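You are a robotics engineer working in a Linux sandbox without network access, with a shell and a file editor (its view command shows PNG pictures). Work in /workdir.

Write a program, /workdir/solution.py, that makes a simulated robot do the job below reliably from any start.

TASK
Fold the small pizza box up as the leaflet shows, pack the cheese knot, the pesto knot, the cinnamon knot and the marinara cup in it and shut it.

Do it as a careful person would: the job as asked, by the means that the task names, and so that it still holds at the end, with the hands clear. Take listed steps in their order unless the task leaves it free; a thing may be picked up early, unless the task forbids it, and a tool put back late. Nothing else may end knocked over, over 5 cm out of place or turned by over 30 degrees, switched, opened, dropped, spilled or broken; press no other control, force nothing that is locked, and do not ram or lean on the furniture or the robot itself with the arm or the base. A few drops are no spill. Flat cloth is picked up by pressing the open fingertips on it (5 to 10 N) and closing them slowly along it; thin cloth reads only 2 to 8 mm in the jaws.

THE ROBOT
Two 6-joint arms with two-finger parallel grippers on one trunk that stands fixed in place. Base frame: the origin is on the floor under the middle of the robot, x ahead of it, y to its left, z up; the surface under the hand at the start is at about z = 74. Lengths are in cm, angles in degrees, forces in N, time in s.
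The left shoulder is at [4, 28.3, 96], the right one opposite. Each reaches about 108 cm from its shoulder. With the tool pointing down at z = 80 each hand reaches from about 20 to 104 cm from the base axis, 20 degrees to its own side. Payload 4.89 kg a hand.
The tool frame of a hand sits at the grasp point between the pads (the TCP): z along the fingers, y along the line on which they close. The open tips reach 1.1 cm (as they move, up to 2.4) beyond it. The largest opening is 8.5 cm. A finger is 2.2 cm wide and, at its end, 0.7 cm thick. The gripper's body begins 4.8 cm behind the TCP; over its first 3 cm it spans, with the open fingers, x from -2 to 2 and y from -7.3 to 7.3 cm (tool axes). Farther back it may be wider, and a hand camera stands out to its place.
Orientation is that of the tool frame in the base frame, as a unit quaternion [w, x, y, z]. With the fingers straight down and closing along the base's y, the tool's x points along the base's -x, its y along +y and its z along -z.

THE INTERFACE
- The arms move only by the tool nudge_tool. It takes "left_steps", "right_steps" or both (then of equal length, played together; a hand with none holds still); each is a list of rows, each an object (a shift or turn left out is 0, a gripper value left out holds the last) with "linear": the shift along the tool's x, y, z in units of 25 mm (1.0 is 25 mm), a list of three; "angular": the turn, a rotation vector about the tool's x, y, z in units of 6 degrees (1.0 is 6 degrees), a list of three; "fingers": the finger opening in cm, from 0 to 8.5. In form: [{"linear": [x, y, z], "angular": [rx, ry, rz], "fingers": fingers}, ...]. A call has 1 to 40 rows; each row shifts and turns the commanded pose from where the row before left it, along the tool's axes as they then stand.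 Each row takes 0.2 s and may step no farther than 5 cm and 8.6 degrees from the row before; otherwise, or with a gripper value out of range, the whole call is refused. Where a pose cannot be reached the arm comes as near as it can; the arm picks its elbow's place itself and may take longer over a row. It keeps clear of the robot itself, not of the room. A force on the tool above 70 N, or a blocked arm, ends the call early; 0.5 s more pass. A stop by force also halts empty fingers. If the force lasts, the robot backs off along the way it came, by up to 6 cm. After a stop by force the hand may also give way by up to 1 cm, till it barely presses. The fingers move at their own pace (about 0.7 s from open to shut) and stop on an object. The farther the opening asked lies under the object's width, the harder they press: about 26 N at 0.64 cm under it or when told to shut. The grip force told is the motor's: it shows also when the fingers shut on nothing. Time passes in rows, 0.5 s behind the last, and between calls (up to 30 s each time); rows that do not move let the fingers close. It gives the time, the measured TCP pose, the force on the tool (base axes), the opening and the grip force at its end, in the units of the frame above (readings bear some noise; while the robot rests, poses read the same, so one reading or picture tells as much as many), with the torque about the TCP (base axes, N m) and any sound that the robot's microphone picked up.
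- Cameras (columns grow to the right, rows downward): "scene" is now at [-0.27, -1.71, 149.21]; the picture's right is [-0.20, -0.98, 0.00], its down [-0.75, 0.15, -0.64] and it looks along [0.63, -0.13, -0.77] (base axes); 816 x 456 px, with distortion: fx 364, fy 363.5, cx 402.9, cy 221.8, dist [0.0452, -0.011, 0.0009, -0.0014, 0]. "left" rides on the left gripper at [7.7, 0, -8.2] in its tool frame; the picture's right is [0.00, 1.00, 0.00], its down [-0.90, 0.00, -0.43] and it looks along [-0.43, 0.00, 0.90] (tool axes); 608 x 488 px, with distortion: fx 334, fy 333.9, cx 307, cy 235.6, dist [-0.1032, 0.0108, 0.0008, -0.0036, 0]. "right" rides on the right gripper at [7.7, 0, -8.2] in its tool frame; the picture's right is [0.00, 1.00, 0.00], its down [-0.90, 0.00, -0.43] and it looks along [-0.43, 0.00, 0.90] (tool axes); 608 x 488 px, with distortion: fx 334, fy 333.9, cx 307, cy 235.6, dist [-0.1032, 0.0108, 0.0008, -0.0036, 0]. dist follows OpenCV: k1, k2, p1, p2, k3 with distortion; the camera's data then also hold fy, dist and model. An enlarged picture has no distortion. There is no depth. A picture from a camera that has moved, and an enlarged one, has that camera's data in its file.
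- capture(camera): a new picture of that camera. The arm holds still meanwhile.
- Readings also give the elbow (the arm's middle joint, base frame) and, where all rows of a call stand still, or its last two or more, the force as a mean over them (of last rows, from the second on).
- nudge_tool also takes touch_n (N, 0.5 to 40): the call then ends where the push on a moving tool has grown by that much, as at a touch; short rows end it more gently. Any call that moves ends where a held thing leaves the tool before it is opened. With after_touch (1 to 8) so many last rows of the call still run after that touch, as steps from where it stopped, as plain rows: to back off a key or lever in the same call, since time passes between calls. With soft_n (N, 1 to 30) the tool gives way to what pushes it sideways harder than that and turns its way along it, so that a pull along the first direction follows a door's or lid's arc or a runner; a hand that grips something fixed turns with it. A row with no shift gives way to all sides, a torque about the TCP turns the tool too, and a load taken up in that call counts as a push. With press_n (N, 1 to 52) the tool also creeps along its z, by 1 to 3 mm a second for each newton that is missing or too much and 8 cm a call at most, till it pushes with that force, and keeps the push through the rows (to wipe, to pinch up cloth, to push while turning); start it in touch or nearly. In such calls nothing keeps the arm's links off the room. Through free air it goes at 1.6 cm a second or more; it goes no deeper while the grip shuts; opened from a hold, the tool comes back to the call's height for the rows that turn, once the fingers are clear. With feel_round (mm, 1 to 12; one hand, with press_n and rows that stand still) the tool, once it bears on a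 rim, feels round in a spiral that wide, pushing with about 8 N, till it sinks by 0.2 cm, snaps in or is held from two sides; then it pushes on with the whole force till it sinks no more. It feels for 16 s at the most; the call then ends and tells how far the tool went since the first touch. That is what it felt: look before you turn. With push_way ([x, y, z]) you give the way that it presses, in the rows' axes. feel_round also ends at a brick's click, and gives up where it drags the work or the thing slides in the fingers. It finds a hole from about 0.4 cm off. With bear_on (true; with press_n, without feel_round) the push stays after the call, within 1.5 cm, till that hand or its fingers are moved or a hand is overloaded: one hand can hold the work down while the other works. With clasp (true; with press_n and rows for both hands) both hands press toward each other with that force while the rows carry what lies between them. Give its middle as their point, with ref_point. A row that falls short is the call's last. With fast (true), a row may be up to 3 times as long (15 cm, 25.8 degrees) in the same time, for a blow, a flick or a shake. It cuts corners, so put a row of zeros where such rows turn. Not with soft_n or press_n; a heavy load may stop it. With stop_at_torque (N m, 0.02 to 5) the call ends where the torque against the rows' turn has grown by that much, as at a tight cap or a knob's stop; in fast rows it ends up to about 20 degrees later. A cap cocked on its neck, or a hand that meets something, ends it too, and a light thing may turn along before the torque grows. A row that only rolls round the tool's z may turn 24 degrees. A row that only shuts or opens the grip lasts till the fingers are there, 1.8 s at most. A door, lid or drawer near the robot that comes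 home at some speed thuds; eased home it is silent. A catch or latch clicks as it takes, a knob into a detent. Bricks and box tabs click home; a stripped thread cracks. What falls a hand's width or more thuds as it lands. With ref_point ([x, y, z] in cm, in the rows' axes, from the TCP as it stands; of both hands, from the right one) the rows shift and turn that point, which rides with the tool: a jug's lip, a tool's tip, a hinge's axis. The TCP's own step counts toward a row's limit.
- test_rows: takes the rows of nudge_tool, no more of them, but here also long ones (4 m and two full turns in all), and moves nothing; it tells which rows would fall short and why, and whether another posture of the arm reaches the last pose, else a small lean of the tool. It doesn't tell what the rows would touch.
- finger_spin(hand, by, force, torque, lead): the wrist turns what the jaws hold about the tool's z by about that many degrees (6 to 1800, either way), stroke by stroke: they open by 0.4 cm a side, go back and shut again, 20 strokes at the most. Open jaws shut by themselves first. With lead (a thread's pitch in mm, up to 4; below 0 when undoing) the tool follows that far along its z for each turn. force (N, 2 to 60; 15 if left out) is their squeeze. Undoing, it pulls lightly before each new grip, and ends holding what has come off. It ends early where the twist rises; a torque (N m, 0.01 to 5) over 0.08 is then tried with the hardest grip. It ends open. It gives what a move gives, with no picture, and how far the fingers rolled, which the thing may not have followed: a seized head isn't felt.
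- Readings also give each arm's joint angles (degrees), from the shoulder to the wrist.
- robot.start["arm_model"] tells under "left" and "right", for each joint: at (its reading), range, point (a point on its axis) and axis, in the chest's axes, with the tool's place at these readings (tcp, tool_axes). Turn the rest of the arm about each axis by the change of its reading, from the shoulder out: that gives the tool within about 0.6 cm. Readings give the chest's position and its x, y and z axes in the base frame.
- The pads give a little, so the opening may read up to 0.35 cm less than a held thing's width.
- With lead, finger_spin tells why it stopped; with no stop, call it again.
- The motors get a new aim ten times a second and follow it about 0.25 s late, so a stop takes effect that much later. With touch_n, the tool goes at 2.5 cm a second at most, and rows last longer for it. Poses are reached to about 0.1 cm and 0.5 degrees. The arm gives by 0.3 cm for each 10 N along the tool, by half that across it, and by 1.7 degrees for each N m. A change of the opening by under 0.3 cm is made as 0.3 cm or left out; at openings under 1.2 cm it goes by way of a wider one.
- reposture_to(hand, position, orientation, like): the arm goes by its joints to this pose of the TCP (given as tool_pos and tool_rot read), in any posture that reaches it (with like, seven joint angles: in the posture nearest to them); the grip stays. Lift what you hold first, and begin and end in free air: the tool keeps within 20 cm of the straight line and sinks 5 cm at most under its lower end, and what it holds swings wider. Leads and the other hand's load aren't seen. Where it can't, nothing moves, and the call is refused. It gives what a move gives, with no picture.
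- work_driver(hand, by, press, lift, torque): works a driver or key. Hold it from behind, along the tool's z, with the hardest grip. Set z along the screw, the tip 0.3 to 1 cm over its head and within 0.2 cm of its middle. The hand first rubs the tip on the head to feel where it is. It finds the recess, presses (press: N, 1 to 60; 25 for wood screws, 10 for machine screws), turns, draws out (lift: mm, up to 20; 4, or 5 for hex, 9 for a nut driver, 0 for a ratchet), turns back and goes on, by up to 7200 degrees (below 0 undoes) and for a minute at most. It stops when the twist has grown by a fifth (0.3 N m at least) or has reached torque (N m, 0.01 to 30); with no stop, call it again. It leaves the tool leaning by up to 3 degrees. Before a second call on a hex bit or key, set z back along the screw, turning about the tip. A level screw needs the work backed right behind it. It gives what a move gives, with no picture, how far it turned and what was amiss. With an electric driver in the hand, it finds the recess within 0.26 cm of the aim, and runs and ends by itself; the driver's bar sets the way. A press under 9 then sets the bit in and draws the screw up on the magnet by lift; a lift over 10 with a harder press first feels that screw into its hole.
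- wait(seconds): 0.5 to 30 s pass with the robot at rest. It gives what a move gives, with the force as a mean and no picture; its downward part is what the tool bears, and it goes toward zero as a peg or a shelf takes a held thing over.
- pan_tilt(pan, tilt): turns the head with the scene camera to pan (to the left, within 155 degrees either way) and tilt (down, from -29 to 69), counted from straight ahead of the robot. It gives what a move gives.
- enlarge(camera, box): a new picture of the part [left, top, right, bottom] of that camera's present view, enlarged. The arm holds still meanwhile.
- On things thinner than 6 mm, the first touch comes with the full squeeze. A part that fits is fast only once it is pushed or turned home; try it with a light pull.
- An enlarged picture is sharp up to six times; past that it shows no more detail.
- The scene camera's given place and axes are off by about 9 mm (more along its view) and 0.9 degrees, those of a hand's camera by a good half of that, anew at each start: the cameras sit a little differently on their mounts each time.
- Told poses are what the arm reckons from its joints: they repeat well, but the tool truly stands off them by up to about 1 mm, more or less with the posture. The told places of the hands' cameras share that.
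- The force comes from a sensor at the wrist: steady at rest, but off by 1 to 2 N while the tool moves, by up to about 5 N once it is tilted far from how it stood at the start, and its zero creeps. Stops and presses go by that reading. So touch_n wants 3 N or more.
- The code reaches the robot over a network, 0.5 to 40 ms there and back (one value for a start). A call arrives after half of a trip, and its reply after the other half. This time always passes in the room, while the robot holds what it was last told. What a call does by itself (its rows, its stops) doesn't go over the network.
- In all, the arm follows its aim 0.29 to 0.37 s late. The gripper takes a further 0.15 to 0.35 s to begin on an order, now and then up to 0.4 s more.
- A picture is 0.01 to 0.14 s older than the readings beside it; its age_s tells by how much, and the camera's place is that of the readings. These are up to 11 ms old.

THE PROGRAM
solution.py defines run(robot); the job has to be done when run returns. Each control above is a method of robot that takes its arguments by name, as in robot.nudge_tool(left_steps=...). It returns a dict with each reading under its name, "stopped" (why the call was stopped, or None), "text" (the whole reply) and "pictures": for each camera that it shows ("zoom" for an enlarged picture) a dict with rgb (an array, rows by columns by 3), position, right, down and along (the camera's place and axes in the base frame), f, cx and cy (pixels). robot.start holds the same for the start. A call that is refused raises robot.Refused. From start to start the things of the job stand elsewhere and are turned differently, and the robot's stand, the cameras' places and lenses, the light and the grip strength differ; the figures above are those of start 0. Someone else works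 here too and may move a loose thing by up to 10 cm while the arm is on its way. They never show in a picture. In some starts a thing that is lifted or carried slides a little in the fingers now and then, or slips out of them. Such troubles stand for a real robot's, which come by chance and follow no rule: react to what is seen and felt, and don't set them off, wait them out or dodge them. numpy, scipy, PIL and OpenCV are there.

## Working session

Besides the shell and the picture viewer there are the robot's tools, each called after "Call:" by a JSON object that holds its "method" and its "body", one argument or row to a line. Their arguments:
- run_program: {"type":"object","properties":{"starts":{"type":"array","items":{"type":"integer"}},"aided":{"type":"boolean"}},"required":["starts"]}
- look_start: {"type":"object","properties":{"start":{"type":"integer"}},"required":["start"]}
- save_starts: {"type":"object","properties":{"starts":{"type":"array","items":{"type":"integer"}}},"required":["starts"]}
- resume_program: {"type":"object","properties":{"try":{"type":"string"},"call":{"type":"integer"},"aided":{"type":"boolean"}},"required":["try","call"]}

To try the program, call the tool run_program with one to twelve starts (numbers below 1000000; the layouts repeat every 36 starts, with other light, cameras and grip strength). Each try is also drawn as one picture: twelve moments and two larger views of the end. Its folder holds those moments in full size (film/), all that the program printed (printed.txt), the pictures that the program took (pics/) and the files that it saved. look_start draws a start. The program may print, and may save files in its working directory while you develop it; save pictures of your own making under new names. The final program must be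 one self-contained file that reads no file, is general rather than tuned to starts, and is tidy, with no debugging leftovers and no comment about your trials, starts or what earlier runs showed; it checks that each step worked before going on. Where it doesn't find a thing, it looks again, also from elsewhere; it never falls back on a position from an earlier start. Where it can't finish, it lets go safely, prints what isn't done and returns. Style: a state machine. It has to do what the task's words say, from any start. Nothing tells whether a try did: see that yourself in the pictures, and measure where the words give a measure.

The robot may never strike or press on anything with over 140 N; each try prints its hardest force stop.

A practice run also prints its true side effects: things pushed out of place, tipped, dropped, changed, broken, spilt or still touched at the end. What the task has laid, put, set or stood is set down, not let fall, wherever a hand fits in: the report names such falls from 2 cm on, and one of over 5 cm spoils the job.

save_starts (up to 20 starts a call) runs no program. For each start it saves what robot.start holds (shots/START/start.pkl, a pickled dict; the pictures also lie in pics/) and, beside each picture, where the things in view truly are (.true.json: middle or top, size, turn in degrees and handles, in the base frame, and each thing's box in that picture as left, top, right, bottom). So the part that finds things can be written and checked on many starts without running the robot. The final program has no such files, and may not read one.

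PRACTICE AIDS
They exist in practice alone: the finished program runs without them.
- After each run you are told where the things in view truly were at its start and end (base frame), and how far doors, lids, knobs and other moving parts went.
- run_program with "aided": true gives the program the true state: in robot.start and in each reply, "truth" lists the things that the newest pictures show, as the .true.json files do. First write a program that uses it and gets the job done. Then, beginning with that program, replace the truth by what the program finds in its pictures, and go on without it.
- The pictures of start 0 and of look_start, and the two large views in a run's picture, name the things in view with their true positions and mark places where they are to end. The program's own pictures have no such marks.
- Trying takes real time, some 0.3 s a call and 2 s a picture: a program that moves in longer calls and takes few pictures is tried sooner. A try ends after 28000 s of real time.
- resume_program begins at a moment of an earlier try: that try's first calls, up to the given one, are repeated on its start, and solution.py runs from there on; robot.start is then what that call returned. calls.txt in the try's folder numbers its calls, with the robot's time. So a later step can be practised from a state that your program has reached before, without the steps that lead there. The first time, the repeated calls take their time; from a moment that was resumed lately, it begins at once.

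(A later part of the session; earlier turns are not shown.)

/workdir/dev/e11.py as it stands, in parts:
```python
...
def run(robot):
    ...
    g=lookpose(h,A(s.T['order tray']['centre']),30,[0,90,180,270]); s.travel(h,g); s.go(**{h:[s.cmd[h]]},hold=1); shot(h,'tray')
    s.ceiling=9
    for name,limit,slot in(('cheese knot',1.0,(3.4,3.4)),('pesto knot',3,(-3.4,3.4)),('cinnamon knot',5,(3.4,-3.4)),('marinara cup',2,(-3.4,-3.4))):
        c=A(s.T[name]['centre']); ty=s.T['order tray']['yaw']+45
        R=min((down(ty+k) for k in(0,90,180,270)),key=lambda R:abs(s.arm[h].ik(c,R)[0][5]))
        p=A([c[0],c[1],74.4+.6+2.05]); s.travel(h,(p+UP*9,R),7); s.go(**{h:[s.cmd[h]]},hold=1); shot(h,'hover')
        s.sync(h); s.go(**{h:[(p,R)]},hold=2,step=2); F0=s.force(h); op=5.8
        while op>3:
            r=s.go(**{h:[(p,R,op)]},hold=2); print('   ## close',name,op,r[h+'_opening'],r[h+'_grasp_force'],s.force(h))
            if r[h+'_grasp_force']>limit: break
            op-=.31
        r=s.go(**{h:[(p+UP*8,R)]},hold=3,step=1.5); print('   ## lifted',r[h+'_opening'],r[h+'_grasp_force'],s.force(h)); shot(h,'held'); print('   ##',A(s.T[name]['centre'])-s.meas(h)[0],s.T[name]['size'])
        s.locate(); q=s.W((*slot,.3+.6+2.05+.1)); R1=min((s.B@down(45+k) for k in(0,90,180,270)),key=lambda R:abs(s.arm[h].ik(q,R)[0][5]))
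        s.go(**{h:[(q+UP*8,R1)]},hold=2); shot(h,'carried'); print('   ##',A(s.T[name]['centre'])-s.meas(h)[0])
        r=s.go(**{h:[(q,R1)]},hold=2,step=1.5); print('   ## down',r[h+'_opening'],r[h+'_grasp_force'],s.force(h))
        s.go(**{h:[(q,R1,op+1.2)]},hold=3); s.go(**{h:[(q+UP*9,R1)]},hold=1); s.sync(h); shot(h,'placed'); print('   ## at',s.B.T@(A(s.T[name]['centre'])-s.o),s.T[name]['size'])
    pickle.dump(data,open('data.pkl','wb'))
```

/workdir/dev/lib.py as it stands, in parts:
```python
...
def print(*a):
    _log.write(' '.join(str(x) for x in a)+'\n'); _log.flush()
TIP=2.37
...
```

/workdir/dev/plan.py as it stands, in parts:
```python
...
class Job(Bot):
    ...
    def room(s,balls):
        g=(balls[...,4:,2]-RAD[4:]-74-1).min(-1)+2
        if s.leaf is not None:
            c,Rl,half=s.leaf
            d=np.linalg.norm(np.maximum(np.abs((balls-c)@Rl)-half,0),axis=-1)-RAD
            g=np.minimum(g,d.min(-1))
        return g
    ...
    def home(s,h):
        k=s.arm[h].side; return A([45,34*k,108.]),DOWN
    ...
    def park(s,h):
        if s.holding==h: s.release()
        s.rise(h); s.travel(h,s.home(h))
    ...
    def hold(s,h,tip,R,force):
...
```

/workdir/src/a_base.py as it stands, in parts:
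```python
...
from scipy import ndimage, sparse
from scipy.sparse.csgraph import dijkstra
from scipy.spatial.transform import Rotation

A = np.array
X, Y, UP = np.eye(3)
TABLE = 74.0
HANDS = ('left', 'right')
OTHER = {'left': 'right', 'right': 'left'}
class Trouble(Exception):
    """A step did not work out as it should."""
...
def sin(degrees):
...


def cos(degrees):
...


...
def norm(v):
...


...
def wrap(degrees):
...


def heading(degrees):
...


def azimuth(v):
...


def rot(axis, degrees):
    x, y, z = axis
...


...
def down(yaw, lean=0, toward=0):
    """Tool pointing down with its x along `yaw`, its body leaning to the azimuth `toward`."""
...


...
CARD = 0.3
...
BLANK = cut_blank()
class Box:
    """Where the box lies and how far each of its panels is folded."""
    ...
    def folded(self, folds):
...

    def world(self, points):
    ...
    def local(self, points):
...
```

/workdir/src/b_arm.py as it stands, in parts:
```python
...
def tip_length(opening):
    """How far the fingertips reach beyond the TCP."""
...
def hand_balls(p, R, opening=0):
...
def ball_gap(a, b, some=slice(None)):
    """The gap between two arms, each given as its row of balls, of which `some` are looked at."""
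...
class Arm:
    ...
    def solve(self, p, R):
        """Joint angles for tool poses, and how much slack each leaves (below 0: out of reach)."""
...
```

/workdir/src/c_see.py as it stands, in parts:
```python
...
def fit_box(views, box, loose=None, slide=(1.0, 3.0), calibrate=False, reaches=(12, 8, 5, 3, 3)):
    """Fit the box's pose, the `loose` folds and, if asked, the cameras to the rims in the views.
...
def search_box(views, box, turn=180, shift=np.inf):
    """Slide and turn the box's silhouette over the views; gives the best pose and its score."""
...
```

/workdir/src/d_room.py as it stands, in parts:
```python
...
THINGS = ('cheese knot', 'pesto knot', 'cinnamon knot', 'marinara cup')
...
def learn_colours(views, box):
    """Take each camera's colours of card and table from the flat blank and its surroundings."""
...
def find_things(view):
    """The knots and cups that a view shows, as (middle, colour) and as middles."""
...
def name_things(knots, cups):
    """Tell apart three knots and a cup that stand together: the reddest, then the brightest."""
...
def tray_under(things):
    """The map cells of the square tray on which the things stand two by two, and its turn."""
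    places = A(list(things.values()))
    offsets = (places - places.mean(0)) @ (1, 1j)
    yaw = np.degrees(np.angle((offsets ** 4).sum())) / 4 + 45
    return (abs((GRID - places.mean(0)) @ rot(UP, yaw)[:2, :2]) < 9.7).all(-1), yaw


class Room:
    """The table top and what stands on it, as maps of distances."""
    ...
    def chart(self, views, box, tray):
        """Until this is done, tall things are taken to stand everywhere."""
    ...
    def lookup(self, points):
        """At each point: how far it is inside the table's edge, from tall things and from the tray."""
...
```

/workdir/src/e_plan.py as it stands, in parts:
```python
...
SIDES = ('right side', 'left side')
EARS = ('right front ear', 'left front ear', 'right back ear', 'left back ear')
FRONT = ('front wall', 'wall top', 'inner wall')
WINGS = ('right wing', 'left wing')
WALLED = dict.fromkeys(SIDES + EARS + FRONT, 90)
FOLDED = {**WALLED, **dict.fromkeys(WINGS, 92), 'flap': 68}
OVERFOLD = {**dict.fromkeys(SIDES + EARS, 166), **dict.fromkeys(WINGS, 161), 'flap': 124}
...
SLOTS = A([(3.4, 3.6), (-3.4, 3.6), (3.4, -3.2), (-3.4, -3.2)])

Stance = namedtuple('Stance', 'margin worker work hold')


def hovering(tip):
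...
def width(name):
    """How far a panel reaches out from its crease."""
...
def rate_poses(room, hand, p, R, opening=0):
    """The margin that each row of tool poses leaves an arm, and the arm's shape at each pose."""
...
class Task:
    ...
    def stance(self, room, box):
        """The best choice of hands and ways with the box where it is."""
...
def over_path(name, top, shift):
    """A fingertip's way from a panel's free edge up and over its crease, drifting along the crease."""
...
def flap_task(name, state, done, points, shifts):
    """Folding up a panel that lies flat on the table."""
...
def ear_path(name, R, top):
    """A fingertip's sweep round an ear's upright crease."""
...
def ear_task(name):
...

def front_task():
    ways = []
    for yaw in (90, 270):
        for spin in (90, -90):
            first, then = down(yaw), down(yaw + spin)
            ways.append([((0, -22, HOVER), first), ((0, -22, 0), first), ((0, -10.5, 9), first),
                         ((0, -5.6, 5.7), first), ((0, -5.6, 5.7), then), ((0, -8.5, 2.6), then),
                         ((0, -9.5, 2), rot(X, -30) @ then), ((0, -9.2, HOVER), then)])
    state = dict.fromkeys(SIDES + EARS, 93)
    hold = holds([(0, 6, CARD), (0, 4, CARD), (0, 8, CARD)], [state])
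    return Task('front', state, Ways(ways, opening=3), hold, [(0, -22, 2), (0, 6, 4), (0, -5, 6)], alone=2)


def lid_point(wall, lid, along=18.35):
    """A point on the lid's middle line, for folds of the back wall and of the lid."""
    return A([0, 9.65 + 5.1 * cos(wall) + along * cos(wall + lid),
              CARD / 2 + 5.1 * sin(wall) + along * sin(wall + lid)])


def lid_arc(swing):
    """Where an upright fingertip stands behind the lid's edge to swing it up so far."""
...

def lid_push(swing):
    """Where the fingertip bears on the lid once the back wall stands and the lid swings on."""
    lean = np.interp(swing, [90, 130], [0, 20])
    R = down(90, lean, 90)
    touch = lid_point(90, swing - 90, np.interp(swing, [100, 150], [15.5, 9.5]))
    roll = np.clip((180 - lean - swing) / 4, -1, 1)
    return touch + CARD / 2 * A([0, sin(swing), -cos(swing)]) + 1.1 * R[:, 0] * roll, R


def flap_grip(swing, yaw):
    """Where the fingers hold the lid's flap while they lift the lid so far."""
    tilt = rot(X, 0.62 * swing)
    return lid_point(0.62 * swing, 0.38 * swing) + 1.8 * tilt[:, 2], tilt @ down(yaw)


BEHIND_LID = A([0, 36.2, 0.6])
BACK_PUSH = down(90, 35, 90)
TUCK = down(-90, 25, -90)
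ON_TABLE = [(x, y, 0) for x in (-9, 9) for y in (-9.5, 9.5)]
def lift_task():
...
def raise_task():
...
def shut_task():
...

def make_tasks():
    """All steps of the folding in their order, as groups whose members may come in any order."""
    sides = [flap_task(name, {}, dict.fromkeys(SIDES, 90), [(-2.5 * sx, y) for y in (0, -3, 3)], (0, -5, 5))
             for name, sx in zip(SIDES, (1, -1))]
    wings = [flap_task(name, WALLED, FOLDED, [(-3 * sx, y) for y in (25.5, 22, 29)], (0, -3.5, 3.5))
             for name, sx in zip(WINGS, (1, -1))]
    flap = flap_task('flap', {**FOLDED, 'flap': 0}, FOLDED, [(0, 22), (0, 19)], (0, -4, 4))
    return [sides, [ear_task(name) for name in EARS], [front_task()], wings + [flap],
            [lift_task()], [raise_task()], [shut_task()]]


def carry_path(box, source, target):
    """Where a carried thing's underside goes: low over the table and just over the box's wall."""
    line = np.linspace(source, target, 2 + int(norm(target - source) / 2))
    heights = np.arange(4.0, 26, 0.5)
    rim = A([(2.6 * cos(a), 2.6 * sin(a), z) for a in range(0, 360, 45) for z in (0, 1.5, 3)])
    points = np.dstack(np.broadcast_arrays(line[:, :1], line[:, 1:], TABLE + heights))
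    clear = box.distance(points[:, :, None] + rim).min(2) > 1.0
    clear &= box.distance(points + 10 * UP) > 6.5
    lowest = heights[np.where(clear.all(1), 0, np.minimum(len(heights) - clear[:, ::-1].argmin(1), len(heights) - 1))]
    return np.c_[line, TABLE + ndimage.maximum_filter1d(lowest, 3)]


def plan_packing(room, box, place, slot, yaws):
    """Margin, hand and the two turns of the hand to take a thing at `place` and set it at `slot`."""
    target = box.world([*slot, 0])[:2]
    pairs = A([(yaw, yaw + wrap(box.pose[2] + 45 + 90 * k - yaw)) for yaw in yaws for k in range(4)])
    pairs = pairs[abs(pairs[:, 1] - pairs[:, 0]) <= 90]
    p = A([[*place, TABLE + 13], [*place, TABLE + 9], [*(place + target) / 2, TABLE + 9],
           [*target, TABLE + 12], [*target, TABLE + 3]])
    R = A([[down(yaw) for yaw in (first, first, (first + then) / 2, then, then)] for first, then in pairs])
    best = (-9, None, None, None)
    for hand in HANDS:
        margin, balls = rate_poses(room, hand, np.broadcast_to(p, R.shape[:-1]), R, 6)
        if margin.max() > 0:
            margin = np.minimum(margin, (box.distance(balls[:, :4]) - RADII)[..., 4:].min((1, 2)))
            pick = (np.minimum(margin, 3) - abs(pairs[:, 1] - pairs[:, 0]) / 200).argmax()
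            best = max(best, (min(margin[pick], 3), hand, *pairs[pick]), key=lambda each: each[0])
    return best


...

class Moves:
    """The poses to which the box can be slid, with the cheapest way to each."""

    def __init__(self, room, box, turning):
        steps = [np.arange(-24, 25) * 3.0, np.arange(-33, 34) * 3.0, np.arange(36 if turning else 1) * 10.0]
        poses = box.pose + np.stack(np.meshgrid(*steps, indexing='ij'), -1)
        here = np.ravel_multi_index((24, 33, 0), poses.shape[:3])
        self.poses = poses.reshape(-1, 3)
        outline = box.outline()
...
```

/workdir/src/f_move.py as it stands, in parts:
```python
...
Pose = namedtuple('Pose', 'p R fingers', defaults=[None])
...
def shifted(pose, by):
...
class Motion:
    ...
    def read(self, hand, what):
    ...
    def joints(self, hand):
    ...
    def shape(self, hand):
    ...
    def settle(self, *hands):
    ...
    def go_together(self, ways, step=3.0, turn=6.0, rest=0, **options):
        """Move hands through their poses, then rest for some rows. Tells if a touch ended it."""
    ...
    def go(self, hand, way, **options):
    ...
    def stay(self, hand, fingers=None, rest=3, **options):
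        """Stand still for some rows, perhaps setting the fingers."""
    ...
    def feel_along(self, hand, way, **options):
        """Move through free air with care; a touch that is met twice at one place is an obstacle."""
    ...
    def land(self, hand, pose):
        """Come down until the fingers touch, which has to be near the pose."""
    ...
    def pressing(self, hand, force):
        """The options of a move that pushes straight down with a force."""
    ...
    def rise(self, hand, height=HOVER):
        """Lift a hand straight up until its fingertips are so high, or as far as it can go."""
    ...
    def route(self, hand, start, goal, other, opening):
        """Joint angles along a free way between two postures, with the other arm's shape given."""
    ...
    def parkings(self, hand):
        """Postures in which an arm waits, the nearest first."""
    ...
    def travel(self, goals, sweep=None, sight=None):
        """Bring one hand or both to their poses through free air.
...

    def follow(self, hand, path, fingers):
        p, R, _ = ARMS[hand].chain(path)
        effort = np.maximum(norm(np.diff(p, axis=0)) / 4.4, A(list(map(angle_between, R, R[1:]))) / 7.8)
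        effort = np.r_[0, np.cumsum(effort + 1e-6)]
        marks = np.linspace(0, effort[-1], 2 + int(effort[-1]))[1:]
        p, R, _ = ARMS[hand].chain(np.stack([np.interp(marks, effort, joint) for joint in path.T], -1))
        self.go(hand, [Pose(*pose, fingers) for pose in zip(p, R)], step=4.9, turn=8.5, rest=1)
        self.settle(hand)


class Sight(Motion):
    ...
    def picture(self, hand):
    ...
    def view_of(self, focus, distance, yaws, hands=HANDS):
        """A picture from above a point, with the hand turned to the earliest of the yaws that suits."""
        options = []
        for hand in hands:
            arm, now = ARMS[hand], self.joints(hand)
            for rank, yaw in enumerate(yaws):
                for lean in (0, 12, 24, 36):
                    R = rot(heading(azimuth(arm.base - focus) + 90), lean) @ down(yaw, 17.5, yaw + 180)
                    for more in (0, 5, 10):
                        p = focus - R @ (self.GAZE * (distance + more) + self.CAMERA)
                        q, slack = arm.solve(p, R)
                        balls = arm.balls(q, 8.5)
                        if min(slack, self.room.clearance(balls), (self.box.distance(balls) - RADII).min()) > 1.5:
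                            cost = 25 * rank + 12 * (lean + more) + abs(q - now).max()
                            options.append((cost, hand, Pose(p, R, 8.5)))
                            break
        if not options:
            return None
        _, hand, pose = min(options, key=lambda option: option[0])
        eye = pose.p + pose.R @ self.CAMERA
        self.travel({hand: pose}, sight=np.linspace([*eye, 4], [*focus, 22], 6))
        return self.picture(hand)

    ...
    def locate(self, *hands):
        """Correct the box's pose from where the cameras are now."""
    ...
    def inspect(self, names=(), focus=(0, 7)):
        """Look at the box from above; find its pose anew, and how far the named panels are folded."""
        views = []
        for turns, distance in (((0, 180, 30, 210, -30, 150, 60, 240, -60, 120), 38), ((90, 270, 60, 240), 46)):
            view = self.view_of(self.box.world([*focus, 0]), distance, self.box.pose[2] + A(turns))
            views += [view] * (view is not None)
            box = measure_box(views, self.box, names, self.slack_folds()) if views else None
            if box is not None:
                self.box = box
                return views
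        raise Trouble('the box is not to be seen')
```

```bash
cd /workdir && python3 - <<'E'
p='/workdir/src/e_plan.py'; s=open(p).read()
old=s[s.index("def lid_push(swing):"):s.index("def flap_grip(")]
new='''def lid_push(swing):
    """Where the fingertip bears on the lid once the back wall stands and the lid swings on."""
    lean = np.interp(swing, [90, 130], [0, 20])
    touch = lid_point(90, swing - 90, np.interp(swing, [100, 145], [15.5, 8.5]))
    off = CARD / 2 + 1.1 * abs(sin(swing + lean))
    return touch + off * A([0, sin(swing), -cos(swing)]), down(90, lean, 90)


'''
s=s.replace(old,new)
old=s[s.index("def plan_packing("):s.index("class Moves:")]
new='''Reach = namedtuple('Reach', 'margin hand first then')


class Packing:
    """The step that puts one thing into its slot; `places` tells where all the things are."""

    def __init__(self, name, slot, places):
        self.name, self.slot, self.places = name, slot, places

    def yaws(self, room, box):
        """The turns of the hand at which the open fingers come down clear of everything else."""
        place = self.places[self.name]
        others = A([other for name, other in self.places.items() if name != self.name])
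        yaws = azimuth(others[norm(others - place).argmin()] - place) + np.arange(0, 360, 22.5)
        fingers = A([hand_balls(A([*place, TABLE + 3]), down(yaw), 7)[:8] for yaw in yaws])
        gaps = np.min([norm(fingers[:, :2, None, :2] - others).min((1, 2)) - 3.6,
                       abs(room.lookup(fingers[:, :2])[2] + 1).min(1) + 0.3,
                       (box.distance(fingers) - RADII[:8]).min(1)], 0)
        return yaws[gaps > min(gaps.max(), 2) - 0.3]

    def reach(self, room, box):
        """The best hand, with its turns for taking the thing and for setting it down."""
        place, target = self.places[self.name], box.world([*self.slot, 0])[:2]
        pairs = A([(yaw, yaw + wrap(box.pose[2] + 45 + 90 * k - yaw))
                   for yaw in self.yaws(room, box) for k in range(4)])
        pairs = pairs[abs(pairs[:, 1] - pairs[:, 0]) <= 70]
        p = A([[*place, TABLE + 13], [*place, TABLE + 9], [*(place + target) / 2, TABLE + 9],
               [*target, TABLE + 13], [*target, TABLE + 3]])
        R = A([[down(first)] * 2 + [down((first + then) / 2)] + [down(then)] * 2 for first, then in pairs])
        best = Reach(-9, None, None, None)
        for hand in HANDS:
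            margin, balls = rate_poses(room, hand, np.broadcast_to(p, R.shape[:-1]), R, 6)
            if margin.max() > 0:
                margin = np.minimum(margin, (box.distance(balls) - RADII)[..., 4:].min((1, 2)) + 1)
                margin = np.minimum(margin, 3) - abs(pairs[:, 1] - pairs[:, 0]) / 500
                if margin.max() > best.margin:
                    best = Reach(margin.max(), hand, *pairs[margin.argmax()])
        return best

    def margin(self, room, box):
        if box.folds['back wall'] < 5:
            box = box.folded({**FOLDED, 'back wall': 30, 'lid': 12})
        line = np.linspace([*self.places[self.name], TABLE + 10], box.world([*self.slot, 10]), 20)
        margin = min(room.lookup(box.world(ON_TABLE))[0].min(),
                     box.distance(line).min() - 2, box.distance(line + 6 * UP).min() - 6)
        return min(margin, self.reach(room, box).margin) if margin > 0 else margin


def make_tasks(places):
    """All steps in their order, as groups whose members may come in any order."""
    sides = [flap_task(name, {}, dict.fromkeys(SIDES, 90), [(-2.5 * sx, y) for y in (0, -3, 3)], (0, -5, 5))
             for name, sx in zip(SIDES, (1, -1))]
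    wings = [flap_task(name, WALLED, FOLDED, [(-3 * sx, y) for y in (25.5, 22, 29)], (0, -3.5, 3.5))
             for name, sx in zip(WINGS, (1, -1))]
    flap = flap_task('flap', {**FOLDED, 'flap': 0}, FOLDED, [(0, 22), (0, 19)], (0, -4, 4))
    return [sides, [ear_task(name) for name in EARS], [front_task()], wings + [flap], [lift_task()],
            [raise_task()], *([Packing(name, slot, places)] for name, slot in zip(THINGS, SLOTS)), [shut_task()]]


'''
s=s.replace(old,new)
old=s[s.index("def make_tasks():"):s.index("def carry_path(")]
s=s.replace(old,'')
s=s.replace("Stance = namedtuple('Stance', 'margin worker work hold')\n","Stance = namedtuple('Stance', 'margin worker work hold')\nReach = namedtuple('Reach', 'margin hand first then')\n").replace("Reach = namedtuple('Reach', 'margin hand first then')\n\n\nclass Packing","class Packing")
s+='''

def sliding_grips(box):
    """Where a hand may take the box to slide it, as (fingertip, orientation, cost)."""
    walls = [(A([9.15 * sx, y, 3]), 90, X) for name, sx in zip(SIDES, (1, -1)) if box.folds[name] > 70
             for y in (0, -3)]
    walls += [(A([x, -9.25, 3]), 0, Y) for x in (0, -3, 3) if box.folds['inner wall'] > 70]
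    if walls:
        return [(tip, rot(across, lean) @ down(yaw + spin), abs(lean) / 20 + abs(tip[:2]).min() / 10)
                for tip, yaw, across in walls for spin in (0, 180) for lean in (0, -25, 25)]
    return [(A([0, 6, CARD + 1.1 * sin(lean)]), down(toward + 180, lean, toward), lean / 20)
            for lean in (0, 20, 40) for toward in range(0, 360, 30)]


def plan_slide(room, box, path):
    """The hand and grip that follow most of a path of box poses, and the tool's poses along it."""
    axes = A([rot(UP, yaw) for yaw in path[:, 2]])
    origins = np.c_[path[:, :2], np.full(len(path), TABLE)]
    best = (0, None, None, None)
    for tip, R, cost in sliding_grips(box):
        p = origins + axes @ (tip - R[:, 2] * TIP)
        if (box.distance(hand_balls(p[0], axes[0] @ R, 3)) - HAND_BALLS[:, 3])[4:].min() < 0.5:
            continue
        for hand in HANDS:
            margin, _ = rate_poses(room, hand, p[:, None] + A([0 * UP, 10 * UP]),
                                   np.stack([axes @ R] * 2, 1), 3)
            roll = ARMS[hand].solve(p, axes @ R)[0][:, 5]
            fine = (margin > 0.7) & (abs(np.diff(roll, prepend=roll[0])) < 90)
            count = np.argmin(np.r_[fine, False])
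            if count > 1 and count - cost + min(margin[:count].min(), 3) / 3 > best[0]:
                best = (count - cost + min(margin[:count].min(), 3) / 3, hand, p[:count], axes[:count] @ R)
    return best[1:]
'''
open(p,'w').write(s)
p='/workdir/src/a_base.py'; s=open(p).read()
s=s.replace("from scipy.sparse.csgraph import dijkstra\n","from scipy.optimize import linear_sum_assignment\nfrom scipy.sparse.csgraph import dijkstra\n")
open(p,'w').write(s)
E
cat > src/g_job.py <<'E'


# ----------------------------------------------------------------------------------- the job

REST = {**dict.fromkeys(SIDES, 90), **dict.fromkeys(EARS + WINGS, 93), 'flap': 68}
LID = ('back wall', 'lid')


class Job(Sight):
    """The state machine: each state is a method that acts, checks and returns the next state."""
    TRIES, TROUBLES, SLIDES = 4, 14, 25

    def __init__(self, robot):
        super().__init__(robot)
        self.places, self.views, self.done, self.tries = {}, [], set(), Counter()
        self.groups, self.task = make_tasks(self.places), None
        self.skills = {**dict.fromkeys(SIDES + WINGS + ('flap',), self.fold_panel),
                       **dict.fromkeys(EARS, self.fold_ear), **dict.fromkeys(THINGS, self.pack),
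                       'front': self.roll_front, 'lift': self.lift_lid, 'raise': self.raise_lid,
                       'shut': self.shut}

    def run(self):
        state = self.find_blank
        while state:
            try:
                state = state()
            except (Trouble, self.robot.Refused) as trouble:
                print(f'{state.__name__.replace("_", " ")}: {trouble}')
                self.tries['trouble'] += 1
                state = (None if state == self.give_up else
                         self.give_up if self.tries['trouble'] > self.TROUBLES else self.recover)

    # ------------------------------------------------------------------------------- surveying

    def find_blank(self):
        """Look the table over for the flat blank, then set both cameras right by it."""
        self.room, self.box, self.views = Room(), Box(), []
        under = {hand: self.aim[hand].p * (1, 1, 0) + TABLE * UP for hand in HANDS}
        for ahead, aside in ((-8, 0), (25, 0), (-5, 35), (25, 35)):
            for hand in HANDS:
                self.views += self.view_of(under[hand] + (ahead, aside * ARMS[hand].side, 0), 52, [180], [hand])
            box, score = search_box(self.views, Box()) if ahead > 0 and self.views else (None, 0)
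            if score > 0.45:
                break
        else:
            raise Trouble('the blank is not to be seen')
        close = []
        for hand in HANDS:
            for turns in ((0, 30, -30), (90, 270, 60, 240), (180, 150, 210)):
                close += self.view_of(box.world([0, 7, 0]), 42, box.pose[2] + A(turns), [hand])
        learn_colours(close, box)
        self.box, share, _ = fit_box(close, box, slide=(3, 5), calibrate=True, reaches=(20, 14, 8, 5, 3, 3))
        if share < 0.7:
            raise Trouble('the blank does not show plainly')
        self.views += close
        return self.find_tray

    def find_tray(self):
        """Look closer at whatever may be the knots and the cup, then chart the table."""
        found = [find_things(view) for view in self.views]
        hints = [knot[0] for knots, _ in found for knot in knots] + [cup for _, cups in found for cup in cups]
        while hints:
            crowd = max(([hint for hint in hints if norm(hint - middle) < 13] for middle in hints), key=len)
            focus = A([*np.mean(crowd, 0), TABLE])
            for yaws in ((180, 150, 210), (90, 270, 120, 240)):
                for view in self.view_of(focus, 39, yaws):
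                    self.places.update(name_things(*find_things(view)) or {})
                    if self.places:
                        self.room.chart(self.views + [view], self.box, tray_under(self.places))
                        return self.choose
            hints = [hint for hint in hints if norm(hint - focus[:2]) > 13]
        raise Trouble('the knots and the cup are not to be seen')

    # -------------------------------------------------------------------------------- deciding

    def pending(self):
        """The groups of steps that are still to do."""
        groups = [[task for task in group if task.name not in self.done] for group in self.groups]
        return [group for group in groups if group]

    def choose(self):
        """Take up a next step that can be done where the box lies, or have the box moved."""
        if not self.pending():
            return None
        group = self.pending()[0]
        margins = [task.margin(self.room, self.box) for task in group]
        if max(margins) < 0.7:
            return self.slide_box
        self.task = group[np.argmax(margins)]
        if self.tries[self.task.name] >= self.TRIES:
            return self.give_up
        return self.skills[self.task.name]

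    def judge(self, worked):
        """Note how the present step came out."""
        self.tries[self.task.name] += 1
        if worked:
            self.done.add(self.task.name)
        return self.choose

    def let_go(self):
        """Ease off, open the fingers a little and lift both hands."""
        for hand in sorted(HANDS, key=lambda hand: -self.tip(hand)[2]):
            self.settle(hand)
            if self.tip(hand)[2] < 25:
                self.stay(hand, min(8.5, self.read(hand, 'opening') + 2))
                self.rise(hand)

    def recover(self):
        self.let_go()
        if not self.places:
            return self.find_blank
        name = self.task.name if self.task else None
        self.inspect((name,) if name in BLANK else FRONT if name == 'front' and name not in self.done else
                     LID if name in ('lift', 'raise', 'shut') else ())
        return self.choose

    def give_up(self):
        print('Not done:', ', '.join(task.name for group in self.pending() for task in group))
        self.let_go()

    def slide_box(self):
        """Slide the box towards a pose where the next steps can be done, as far as one grip goes."""
        self.tries['slide'] += 1
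        if self.tries['slide'] > self.SLIDES:
            return self.give_up
        groups = self.pending()
        demands = [lambda box: max(task.margin(self.room, box) for task in groups[0])]
        demands += [partial(task.margin, self.room) for group in groups for task in group]
        pinching = max(self.box.folds[name] for name in SIDES) > 70
        path = Moves(self.room, self.box, pinching).best(self.box, demands)
        if path is None:
            raise Trouble('there is no place for the next step')
        hand, p, R = plan_slide(self.room, self.box, path)
        if hand is None:
            raise Trouble('no hand reaches the box')
        before, fingers = self.box, 3 * pinching
        self.travel({hand: Pose(p[0] + 10 * UP, R[0], fingers)}, sweep=ARMS[hand].balls(ARMS[hand].solve(p, R)[0], 3))
        self.locate(hand)
        grip = Pose(self.box.world(before.local(p[0])), self.box.axes @ before.axes.T @ R[0])
        if pinching:
            self.feel_along(hand, [shifted(grip, 5 * UP), grip])
            self.stay(hand, 0)
            self.go(hand, list(map(Pose, p[1:], R[1:])), step=1.5, turn=3, rest=1)
        else:
            self.land(hand, grip)
            self.stay(hand, **self.pressing(hand, 11))
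            self.go(hand, [shifted(self.aim[hand], each - p[0]) for each in p[1:]], step=1.2, rest=1,
                    **self.pressing(hand, 11))
        self.box = self.box.at(path[len(p) - 1])
        self.places.update({task.name: self.box.world([*task.slot, 0])[:2] for task, *_ in self.groups
                            if task.name in THINGS and task.name in self.done})
        self.stay(hand, fingers)
        self.rise(hand)
        self.inspect()
        return self.choose

    # --------------------------------------------------------------------------------- folding

    def take_stance(self, force, fingers=0):
        """Bring both hands over their places and have one of them hold the box down."""
        _, worker, way, (tip, R) = self.task.stance(self.room, self.box)
        holder = OTHER[worker]
        self.travel({worker: self.at(*way[0], fingers), holder: self.at(hovering(tip), R, 0)})
        self.locate(*HANDS)
        self.land(holder, self.at(tip, R))
        self.stay(holder, rest=6, bear_on=True, **self.pressing(holder, force))
        self.locate(worker)
        return worker, way

    def stand_off(self, worker):
        self.rise(worker)
        self.rise(OTHER[worker])

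    def peel(self, hand, R, crease, out, reach, force, lift, curl=()):
        """Lift the edge of a panel off the table by friction, until a fingertip can get under it.

        Gives the function that turns a distance from the crease and a height into a pose.
        """
        def at(out_by, height):
            return self.at(crease + out * (out_by + 1.1) + UP * (table + height), R)

        table = 0
        self.feel_along(hand, [at(reach + 0.9, 9), at(reach + 0.9, 0.6)])
        self.stay(hand, rest=2)
        unloaded = self.read(hand, 'force')
        self.settle(hand)
        self.go(hand, [at(reach + 0.9, -0.3)], step=0.4, rest=1)
        table, push = self.tip(hand)[2], force / 22 - 0.3
        self.go(hand, [at(reach + 0.4, 0)])
        for _ in range(4):
            self.go(hand, [at(reach - push, 0)], step=0.4, rest=2)
            missing = force - (self.read(hand, 'force') - unloaded) @ self.box.axes @ out
            if abs(missing) < 2.5:
                break
            push += np.clip(missing / 22, -0.5, 0.5)
        else:
            raise Trouble('the edge is not felt where it should be')
        heights = np.cumsum(np.minimum(0.08 * 1.18 ** np.arange(40), 0.45))
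        heights = heights[heights < reach * sin(lift)]
        self.go(hand, [at(np.sqrt(reach ** 2 - height ** 2) - push, height) for height in heights], step=1)
        if curl:
            self.go(hand, [at(*curl)], step=0.3, rest=3)
        self.go(hand, [at(reach + 0.6, curl[1] if curl else heights[-1]), at(reach + 0.6, 0.15)], step=1.5)
        return at

    def overfold(self):
        """How far to bend the present panel so that it springs back to where it should rest."""
        name = self.task.name
        short = REST[name] - self.box.folds[name] if self.box.folds[name] > 40 else 0
        return OVERFOLD[name] + np.clip(short / 0.62, 0, 6 + 20 * (name == 'flap'))

    def judge_fold(self, focus):
        name = self.task.name
        self.box = self.box.folded({name: REST[name]})
        self.inspect((name,), focus)
        return self.judge(self.box.folds[name] > REST[name] - 7 - 3 * self.tries[name])

    def fold_panel(self):
        """Fold up a side, a wing or the flap, past upright so that it stays standing."""
        name, top = self.task.name, self.overfold()
        panel, reach = BLANK[name], width(name)
        hand, way = self.take_stance(45)
        R, out, along = way[0][1], heading(panel.out), heading(panel.out + 90)
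        crease = panel.hinge * (1, 1, 0)
        if self.box.folds[name] < 25:
            at = self.peel(hand, R, crease, out, reach, 22, 36)
            table = at(0, 0).p[2] - TIP - TABLE
            self.go(hand, [at(reach - 0.6, 0.1)], step=1)
        else:
            table = 0
            self.feel_along(hand, [self.at(way[1][0] + UP, R)])
        path = [self.at(tip + table * UP, R) for tip in over_path(name, top, (way[-1][0] - crease) @ along)]
        self.go(hand, path, step=1, rest=20)
        self.go(hand, path[:-14:-3] + [shifted(path[-13], self.box.axes @ (2 * out + UP))], step=1.5)
        self.stand_off(hand)
        return self.judge_fold((0, 0) if name in SIDES else (0, 22))

    def fold_ear(self):
        """Sweep an ear round its crease, past square so that it stays turned in."""
        top = self.overfold()
        hand, way = self.take_stance(20)
        path = [self.at(tip, way[0][1]) for tip in ear_path(self.task.name, way[0][1], top)]
        self.feel_along(hand, [shifted(path[0], 6 * UP), path[0]])
        self.go(hand, path, step=2, rest=14)
        self.go(hand, path[:6:-2], step=2)
        self.stand_off(hand)
        return self.judge_fold((0, 0))

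    def roll_front(self):
        """Raise the front wall, roll its inner wall over the ears and press the tabs home."""
        hand, way = self.take_stance(35)
        first, then = way[0][1], way[4][1]
        self.peel(hand, first, A([0, -9.65, 0]), -Y, 10.5, 12, 20, curl=(7.7, 4.5))
        self.go(hand, [self.at(tip, first) for tip in front_path()], step=1.3)
        self.go(hand, [self.at((0, -5.6, 5.7), then)], turn=8)

        def astride(y, z, opening):
            return self.at((0, y - opening / 2, z), then, opening)

        self.go(hand, [astride(-5.9, 5.7, opening) for opening in (1.3, 2.3, 3.3, 4.3, 5.2)], rest=3)
        self.go(hand, [astride(-5.9, 4.3, 5.2)], step=0.5)
        for y, z, opening in ((-5.9, 4.0, 4.2), (-6.2, 3.0, 3.7), (-7.0, 2.6, 2.9)):
            self.go(hand, [astride(y, z, opening)], rest=2)
        self.rise(OTHER[hand])
        self.park(OTHER[hand], [self.at(*pose) for pose in way[5:]])
        for lean, y, z, squeeze in ((8, -7.0, 2.3, 0), (16, -6.9, 1.8, 0), (24, -6.9, 1.3, 0), (30, -7.0, 1.05, 0),
                                    (30, -7.7, 1.05, 0.7), (30, -8.4, 1.05, 0.7), (30, -9.3, 1.05, 0.7)):
            tip, tilt, opening = wall_pinch(lean, y, z)
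            self.go(hand, [self.at(tip, tilt @ then, max(0, opening - squeeze))], turn=3, rest=4 if squeeze else 2)
        self.stay(hand, 5)
        self.go(hand, [self.at((0, -9.15, 6.5), then)], step=1)
        self.rise(hand)
        self.box = self.box.folded(dict.fromkeys(FRONT, 90))
        self.stay(hand, 0)
        self.locate(hand)
        self.go(hand, [self.at((0, -9.15, 6.5), then)])
        self.go(hand, [self.at((0, -9.15, 4.1), then)], step=0.5, rest=2)
        self.go(hand, [self.at((0, -9.25, 6.5), then)])
        self.stay(hand, 3)
        self.feel_along(hand, [self.at((0, -9.25, 3), then)])
        self.stay(hand, 0, rest=4)
        thickness = self.read(hand, 'opening')
        self.stay(hand, 3)
        self.rise(hand)
        self.inspect(FRONT, (0, 0))
        locked = 0.6 < thickness < 1.4 and abs(self.box.folds['front wall'] - 90) < 10
        if locked:
            self.box, self.locked = self.box.folded(WALLED), tuple(WALLED)
        return self.judge(locked)

    def swing(self):
        """How far the lid's edge stands up from the table, as an angle about the back wall's foot."""
        _, y, z = lid_point(*(self.box.folds[name] for name in LID))
        return azimuth((y - 9.65, z))

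    def lift_lid(self):
        """Lift the lid by its flap so that its creases give and it stays off the table."""
        hand, way = self.take_stance(20, fingers=4.5)
        yaw, (tip, R) = azimuth(way[0][1][:, 0]), way[1]
        self.feel_along(hand, [self.at(tip + (0, 0.7, 6), R), self.at(tip + (0, 0.7, 0), R)])
        self.go(hand, [self.at(tip, R, 0)], rest=4)
        path = [self.at(*flap_grip(swing, yaw)) for swing in range(5, 70, 5)]
        self.go(hand, path, rest=3)
        self.go(hand, path[:3:-1])
        self.stay(hand, 4)
        self.go(hand, [shifted(path[4], -5 * path[4].R[:, 2])])
        self.box = self.box.folded({'back wall': 15, 'lid': 5})
        self.stand_off(hand)
        self.inspect(LID, (0, 16))
        return self.judge(self.swing() > 6)

    def swing_up(self, hand):
        """Get a fingertip under the lid's edge and swing the lid upright."""
        self.feel_along(hand, [self.at(BEHIND_LID + 14 * UP, down(90)), self.at(BEHIND_LID, down(90))])
        self.go(hand, [self.at(lid_arc(swing), down(90)) for swing in (9, 14, 20, 26, 32, 40, 50, 60, 70, 80, 90)],
                step=1.5)

    def raise_lid(self):
        """Stand the back wall up against the ears; the lid then leans back, open."""
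        hand, _ = self.take_stance(20)
        self.swing_up(hand)
        self.go(hand, [self.at((0, y, z), BACK_PUSH) for y, z in ((13.9, 18), (13.4, 10), (12.6, 6), (10.6, 4.5))],
                step=1.5, rest=5)
        self.go(hand, [self.at((0, y, z), BACK_PUSH) for y, z in ((14, 5), (24, 12), (28, 26))], step=2)
        self.box = self.box.folded({'back wall': 30, 'lid': 5})
        self.stand_off(hand)
        self.inspect(LID, (0, 12))
        return self.judge(self.swing() > 12)

    def shut(self):
        """Swing the lid over, tuck its flap in behind the front wall and press it home."""
        hand, _ = self.take_stance(10)
        tucker = OTHER[hand]

        def push(*swings):
            return [self.at(*lid_push(swing)) for swing in swings]

        def tuck(y, z):
            return self.at(A([0, y, z]) + 1.1 * TUCK[:, 0] * (0, 1, 1), TUCK)

        self.swing_up(hand)
        self.go(hand, push(100, 110, 120, 128), step=1)
        self.go(tucker, [tuck(-8.6, 7.5), tuck(-12.3, 8)])
        self.go(hand, push(135, 140, 145, 150, 155, 160, 164), step=1)
        self.go(tucker, [tuck(-7.6, 8)], step=0.7, rest=1)
        self.go_together({hand: push(166, 168, 170, 172),
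                          tucker: [tuck(-7.6 - 0.15 * k, 8 - 0.38 * k) for k in (1, 2, 3, 4)]})
        self.go(tucker, [tuck(-11, 7), tuck(-16, 14)])
        self.go(hand, push(180, 185), step=0.4, rest=4, touch_n=25)
        self.go(hand, push(165), step=0.5)
        self.box = self.box.folded({'back wall': 90, 'lid': 90, 'flap': 90})
        self.rise(hand, 20)
        self.rise(tucker, 20)
        self.inspect(LID, (0, 0))
        return self.judge(self.swing() > 160)

    # --------------------------------------------------------------------------------- packing

    def spot(self, view):
        """Note where a view shows the things to be; tells if the one to pack is among them."""
        knots, cups = find_things(view)
        sought = self.task.name
        names, middles = (THINGS[3:], cups) if sought == THINGS[3] else (THINGS[:3], [knot[0] for knot in knots])
        if middles:
            gaps = norm(A([self.places[name] for name in names])[:, None] - A(middles))
            for row, column in zip(*linear_sum_assignment(np.minimum(gaps, 30) ** 2)):
                if names[row] == sought and gaps[row, column] < 25:
                    self.places[sought] = middles[column]
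                    return True
        return False

    def seek(self):
        """Look for the thing to pack from above its last place."""
        focus = A([*self.places[self.task.name], TABLE])
        for yaws, distance in (((180, 150, 210, 120, 240), 32), ((90, 270, 60, 300), 42), ((0, 30, 330), 42)):
            if any(map(self.spot, self.view_of(focus, distance, yaws))):
                return
        raise Trouble(f'the {self.task.name} is not to be seen')

    def floor_under(self, place):
        """The height of what a thing stands on: the box's base, the tray or the table."""
        point = A([*place, TABLE])
        return CARD if abs(self.box.local(point)).max() < 9 else 0.4 * (self.room.lookup(point)[2] < -1)

    def close_softly(self, hand):
        """Narrow the fingers bit by bit, each time from wider open, until they just hold."""
        for opening in np.arange(5.2, 3.3, -0.15):
            pose = self.aim[hand]
            self.go(hand, [pose._replace(fingers=fingers) for fingers in (opening + 0.5, opening)], rest=3)
            if self.read(hand, 'grasp_force') > 2.2:
                return
        raise Trouble('there is nothing between the fingers')

    def set_down(self, hand, pose):
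        self.go(hand, [shifted(pose, 2 * UP)], step=1.5)
        self.go(hand, [pose], step=0.4, rest=1, touch_n=5)
        self.stay(hand, self.read(hand, 'opening') + 1.3)
        self.rise(hand, 11)

    def pack(self):
        """Take the next thing gently, carry it low into the box and set it down in its slot."""
        name, slot = self.task.name, self.task.slot
        _, hand, first, then = self.task.reach(self.room, self.box)
        expected, target = self.places[name], self.box.world([*slot, 0])[:2]
        line = np.linspace([*expected, TABLE + 9], [*target, TABLE + 9], 6)
        sweep = ARMS[hand].solve(line, A([down(yaw) for yaw in np.linspace(first, then, 6)]))[0]
        self.travel({hand: Pose(A([*expected, TABLE + 13]), down(first), 7)}, sweep=ARMS[hand].balls(sweep, 7))
        if not self.spot(self.picture(hand)):
            self.seek()
            return self.choose
        place = self.places[name]
        if norm(place - expected) > 1.5:
            return self.choose
        grip = Pose(A([*place, TABLE + self.floor_under(place) + 2.65]), down(first))
        self.feel_along(hand, [shifted(grip, 7 * UP), grip])
        self.close_softly(hand)
        path = carry_path(self.box, place, target) + 2.65 * UP
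        path = list(map(Pose, path, map(down, np.linspace(first, then, len(path)))))
        try:
            self.go(hand, path[:1], step=1.5, rest=2)
            if self.read(hand, 'grasp_force') > 0.7:
                self.go(hand, path[1:], step=2, rest=2)
                self.places[name] = target
                self.locate(hand)
        except Trouble:
            self.places[name] = place
            self.go(hand, path[norm(A([pose.p for pose in path]) - self.pose(hand).p).argmin()::-1], step=2)
            self.set_down(hand, grip)
            raise
        self.set_down(hand, Pose(self.box.world([*slot, CARD + 2.7]), down(then)))
        if not self.spot(self.picture(hand)):
            self.seek()
        return self.judge(norm(self.box.local(A([*self.places[name], TABLE]))[:2] - slot) < 1.5)


def run(robot):
    Job(robot).run()
E
python3 - <<'E'
p='/workdir/src/e_plan.py'; s=open(p).read()
s=s.replace('''def front_task():
''','''def front_path():
    """A fingertip's way that stands the front wall up and tips its inner wall over, level."""
    path = []
    for fold in range(6, 91, 4):
        early = max(0, 1 - fold / 69)
        path.append(A([0, -10.75 - 10.5 * cos(fold) - CARD / 2 * sin(fold) + 0.8 * early,
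                       min(8.2, 10.5 * sin(fold) - 2.3 + 1.3 * early)]))
    for tilt in range(10, 91, 10):
        crease = A([0, -9.65 + 0.75 * sin(tilt / 2), 5.2 + 0.75 * cos(tilt / 2)])
        path.append(crease + rot(X, -tilt) @ (0, -CARD / 2, 3.3) - 1.1 * cos(tilt) * Y)
    return path


def wall_pinch(lean, y, z):
    """Tip, tilt and opening with one finger on the front wall's top edge and one's end at y, z."""
    tilt, inner = rot(X, -lean), A([0, y, z])
    opening = (inner - (0, -9.8, 5.35)) @ tilt[:, 1]
    return inner - tilt[:, 1] * opening / 2 - tilt[:, 2] * (TIP - tip_length(opening)), tilt, opening


def front_task():
''')
open(p,'w').write(s)
p='/workdir/src/d_room.py'; s=open(p).read()
s=s.replace('''on which the things stand two by two, and its turn."""''','''on which the things stand two by two."""''').replace("< 9.7).all(-1), yaw\n","< 9.7).all(-1)\n")
open(p,'w').write(s)
p='/workdir/src/f_move.py'; s=open(p).read()
s=s.replace('''        """A picture from above a point, with the hand turned to the earliest of the yaws that suits."""''','''        """The view, if there is one, from above a point, at the earliest of the yaws that suits."""''')
s=s.replace("""        if not options:
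            return None
""","""        if not options:
            return []
""").replace("""22], 6))
        return self.picture(hand)""","""22], 6))
        return [self.picture(hand)]""")
s=s.replace("""            view = self.view_of(self.box.world([*focus, 0]), distance, self.box.pose[2] + A(turns))
            views += [view] * (view is not None)
""","""            views += self.view_of(self.box.world([*focus, 0]), distance, self.box.pose[2] + A(turns))
""")
s=s.replace('''    def follow(self, hand, path, fingers):
''','''    def park(self, hand, poses):
        """Take a hand away where it is near the other arm at any of that arm's coming poses."""
        arm, other = ARMS[OTHER[hand]], self.shape(OTHER[hand])
        sweep = arm.balls(A([arm.solve(pose.p, pose.R)[0] for pose in poses]), 5)
        for goal in [self.joints(hand), *self.parkings(hand)]:
            if ball_gap(sweep, ARMS[hand].balls(goal)).min() > 3:
                path = self.route(hand, self.joints(hand), goal, other, 0)
                if path is not None:
                    return self.follow(hand, path, None)
        raise Trouble('there is no free way for the arms')

    def follow(self, hand, path, fingers):
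''')
open(p,'w').write(s)
E
```

```text
(no output)
```

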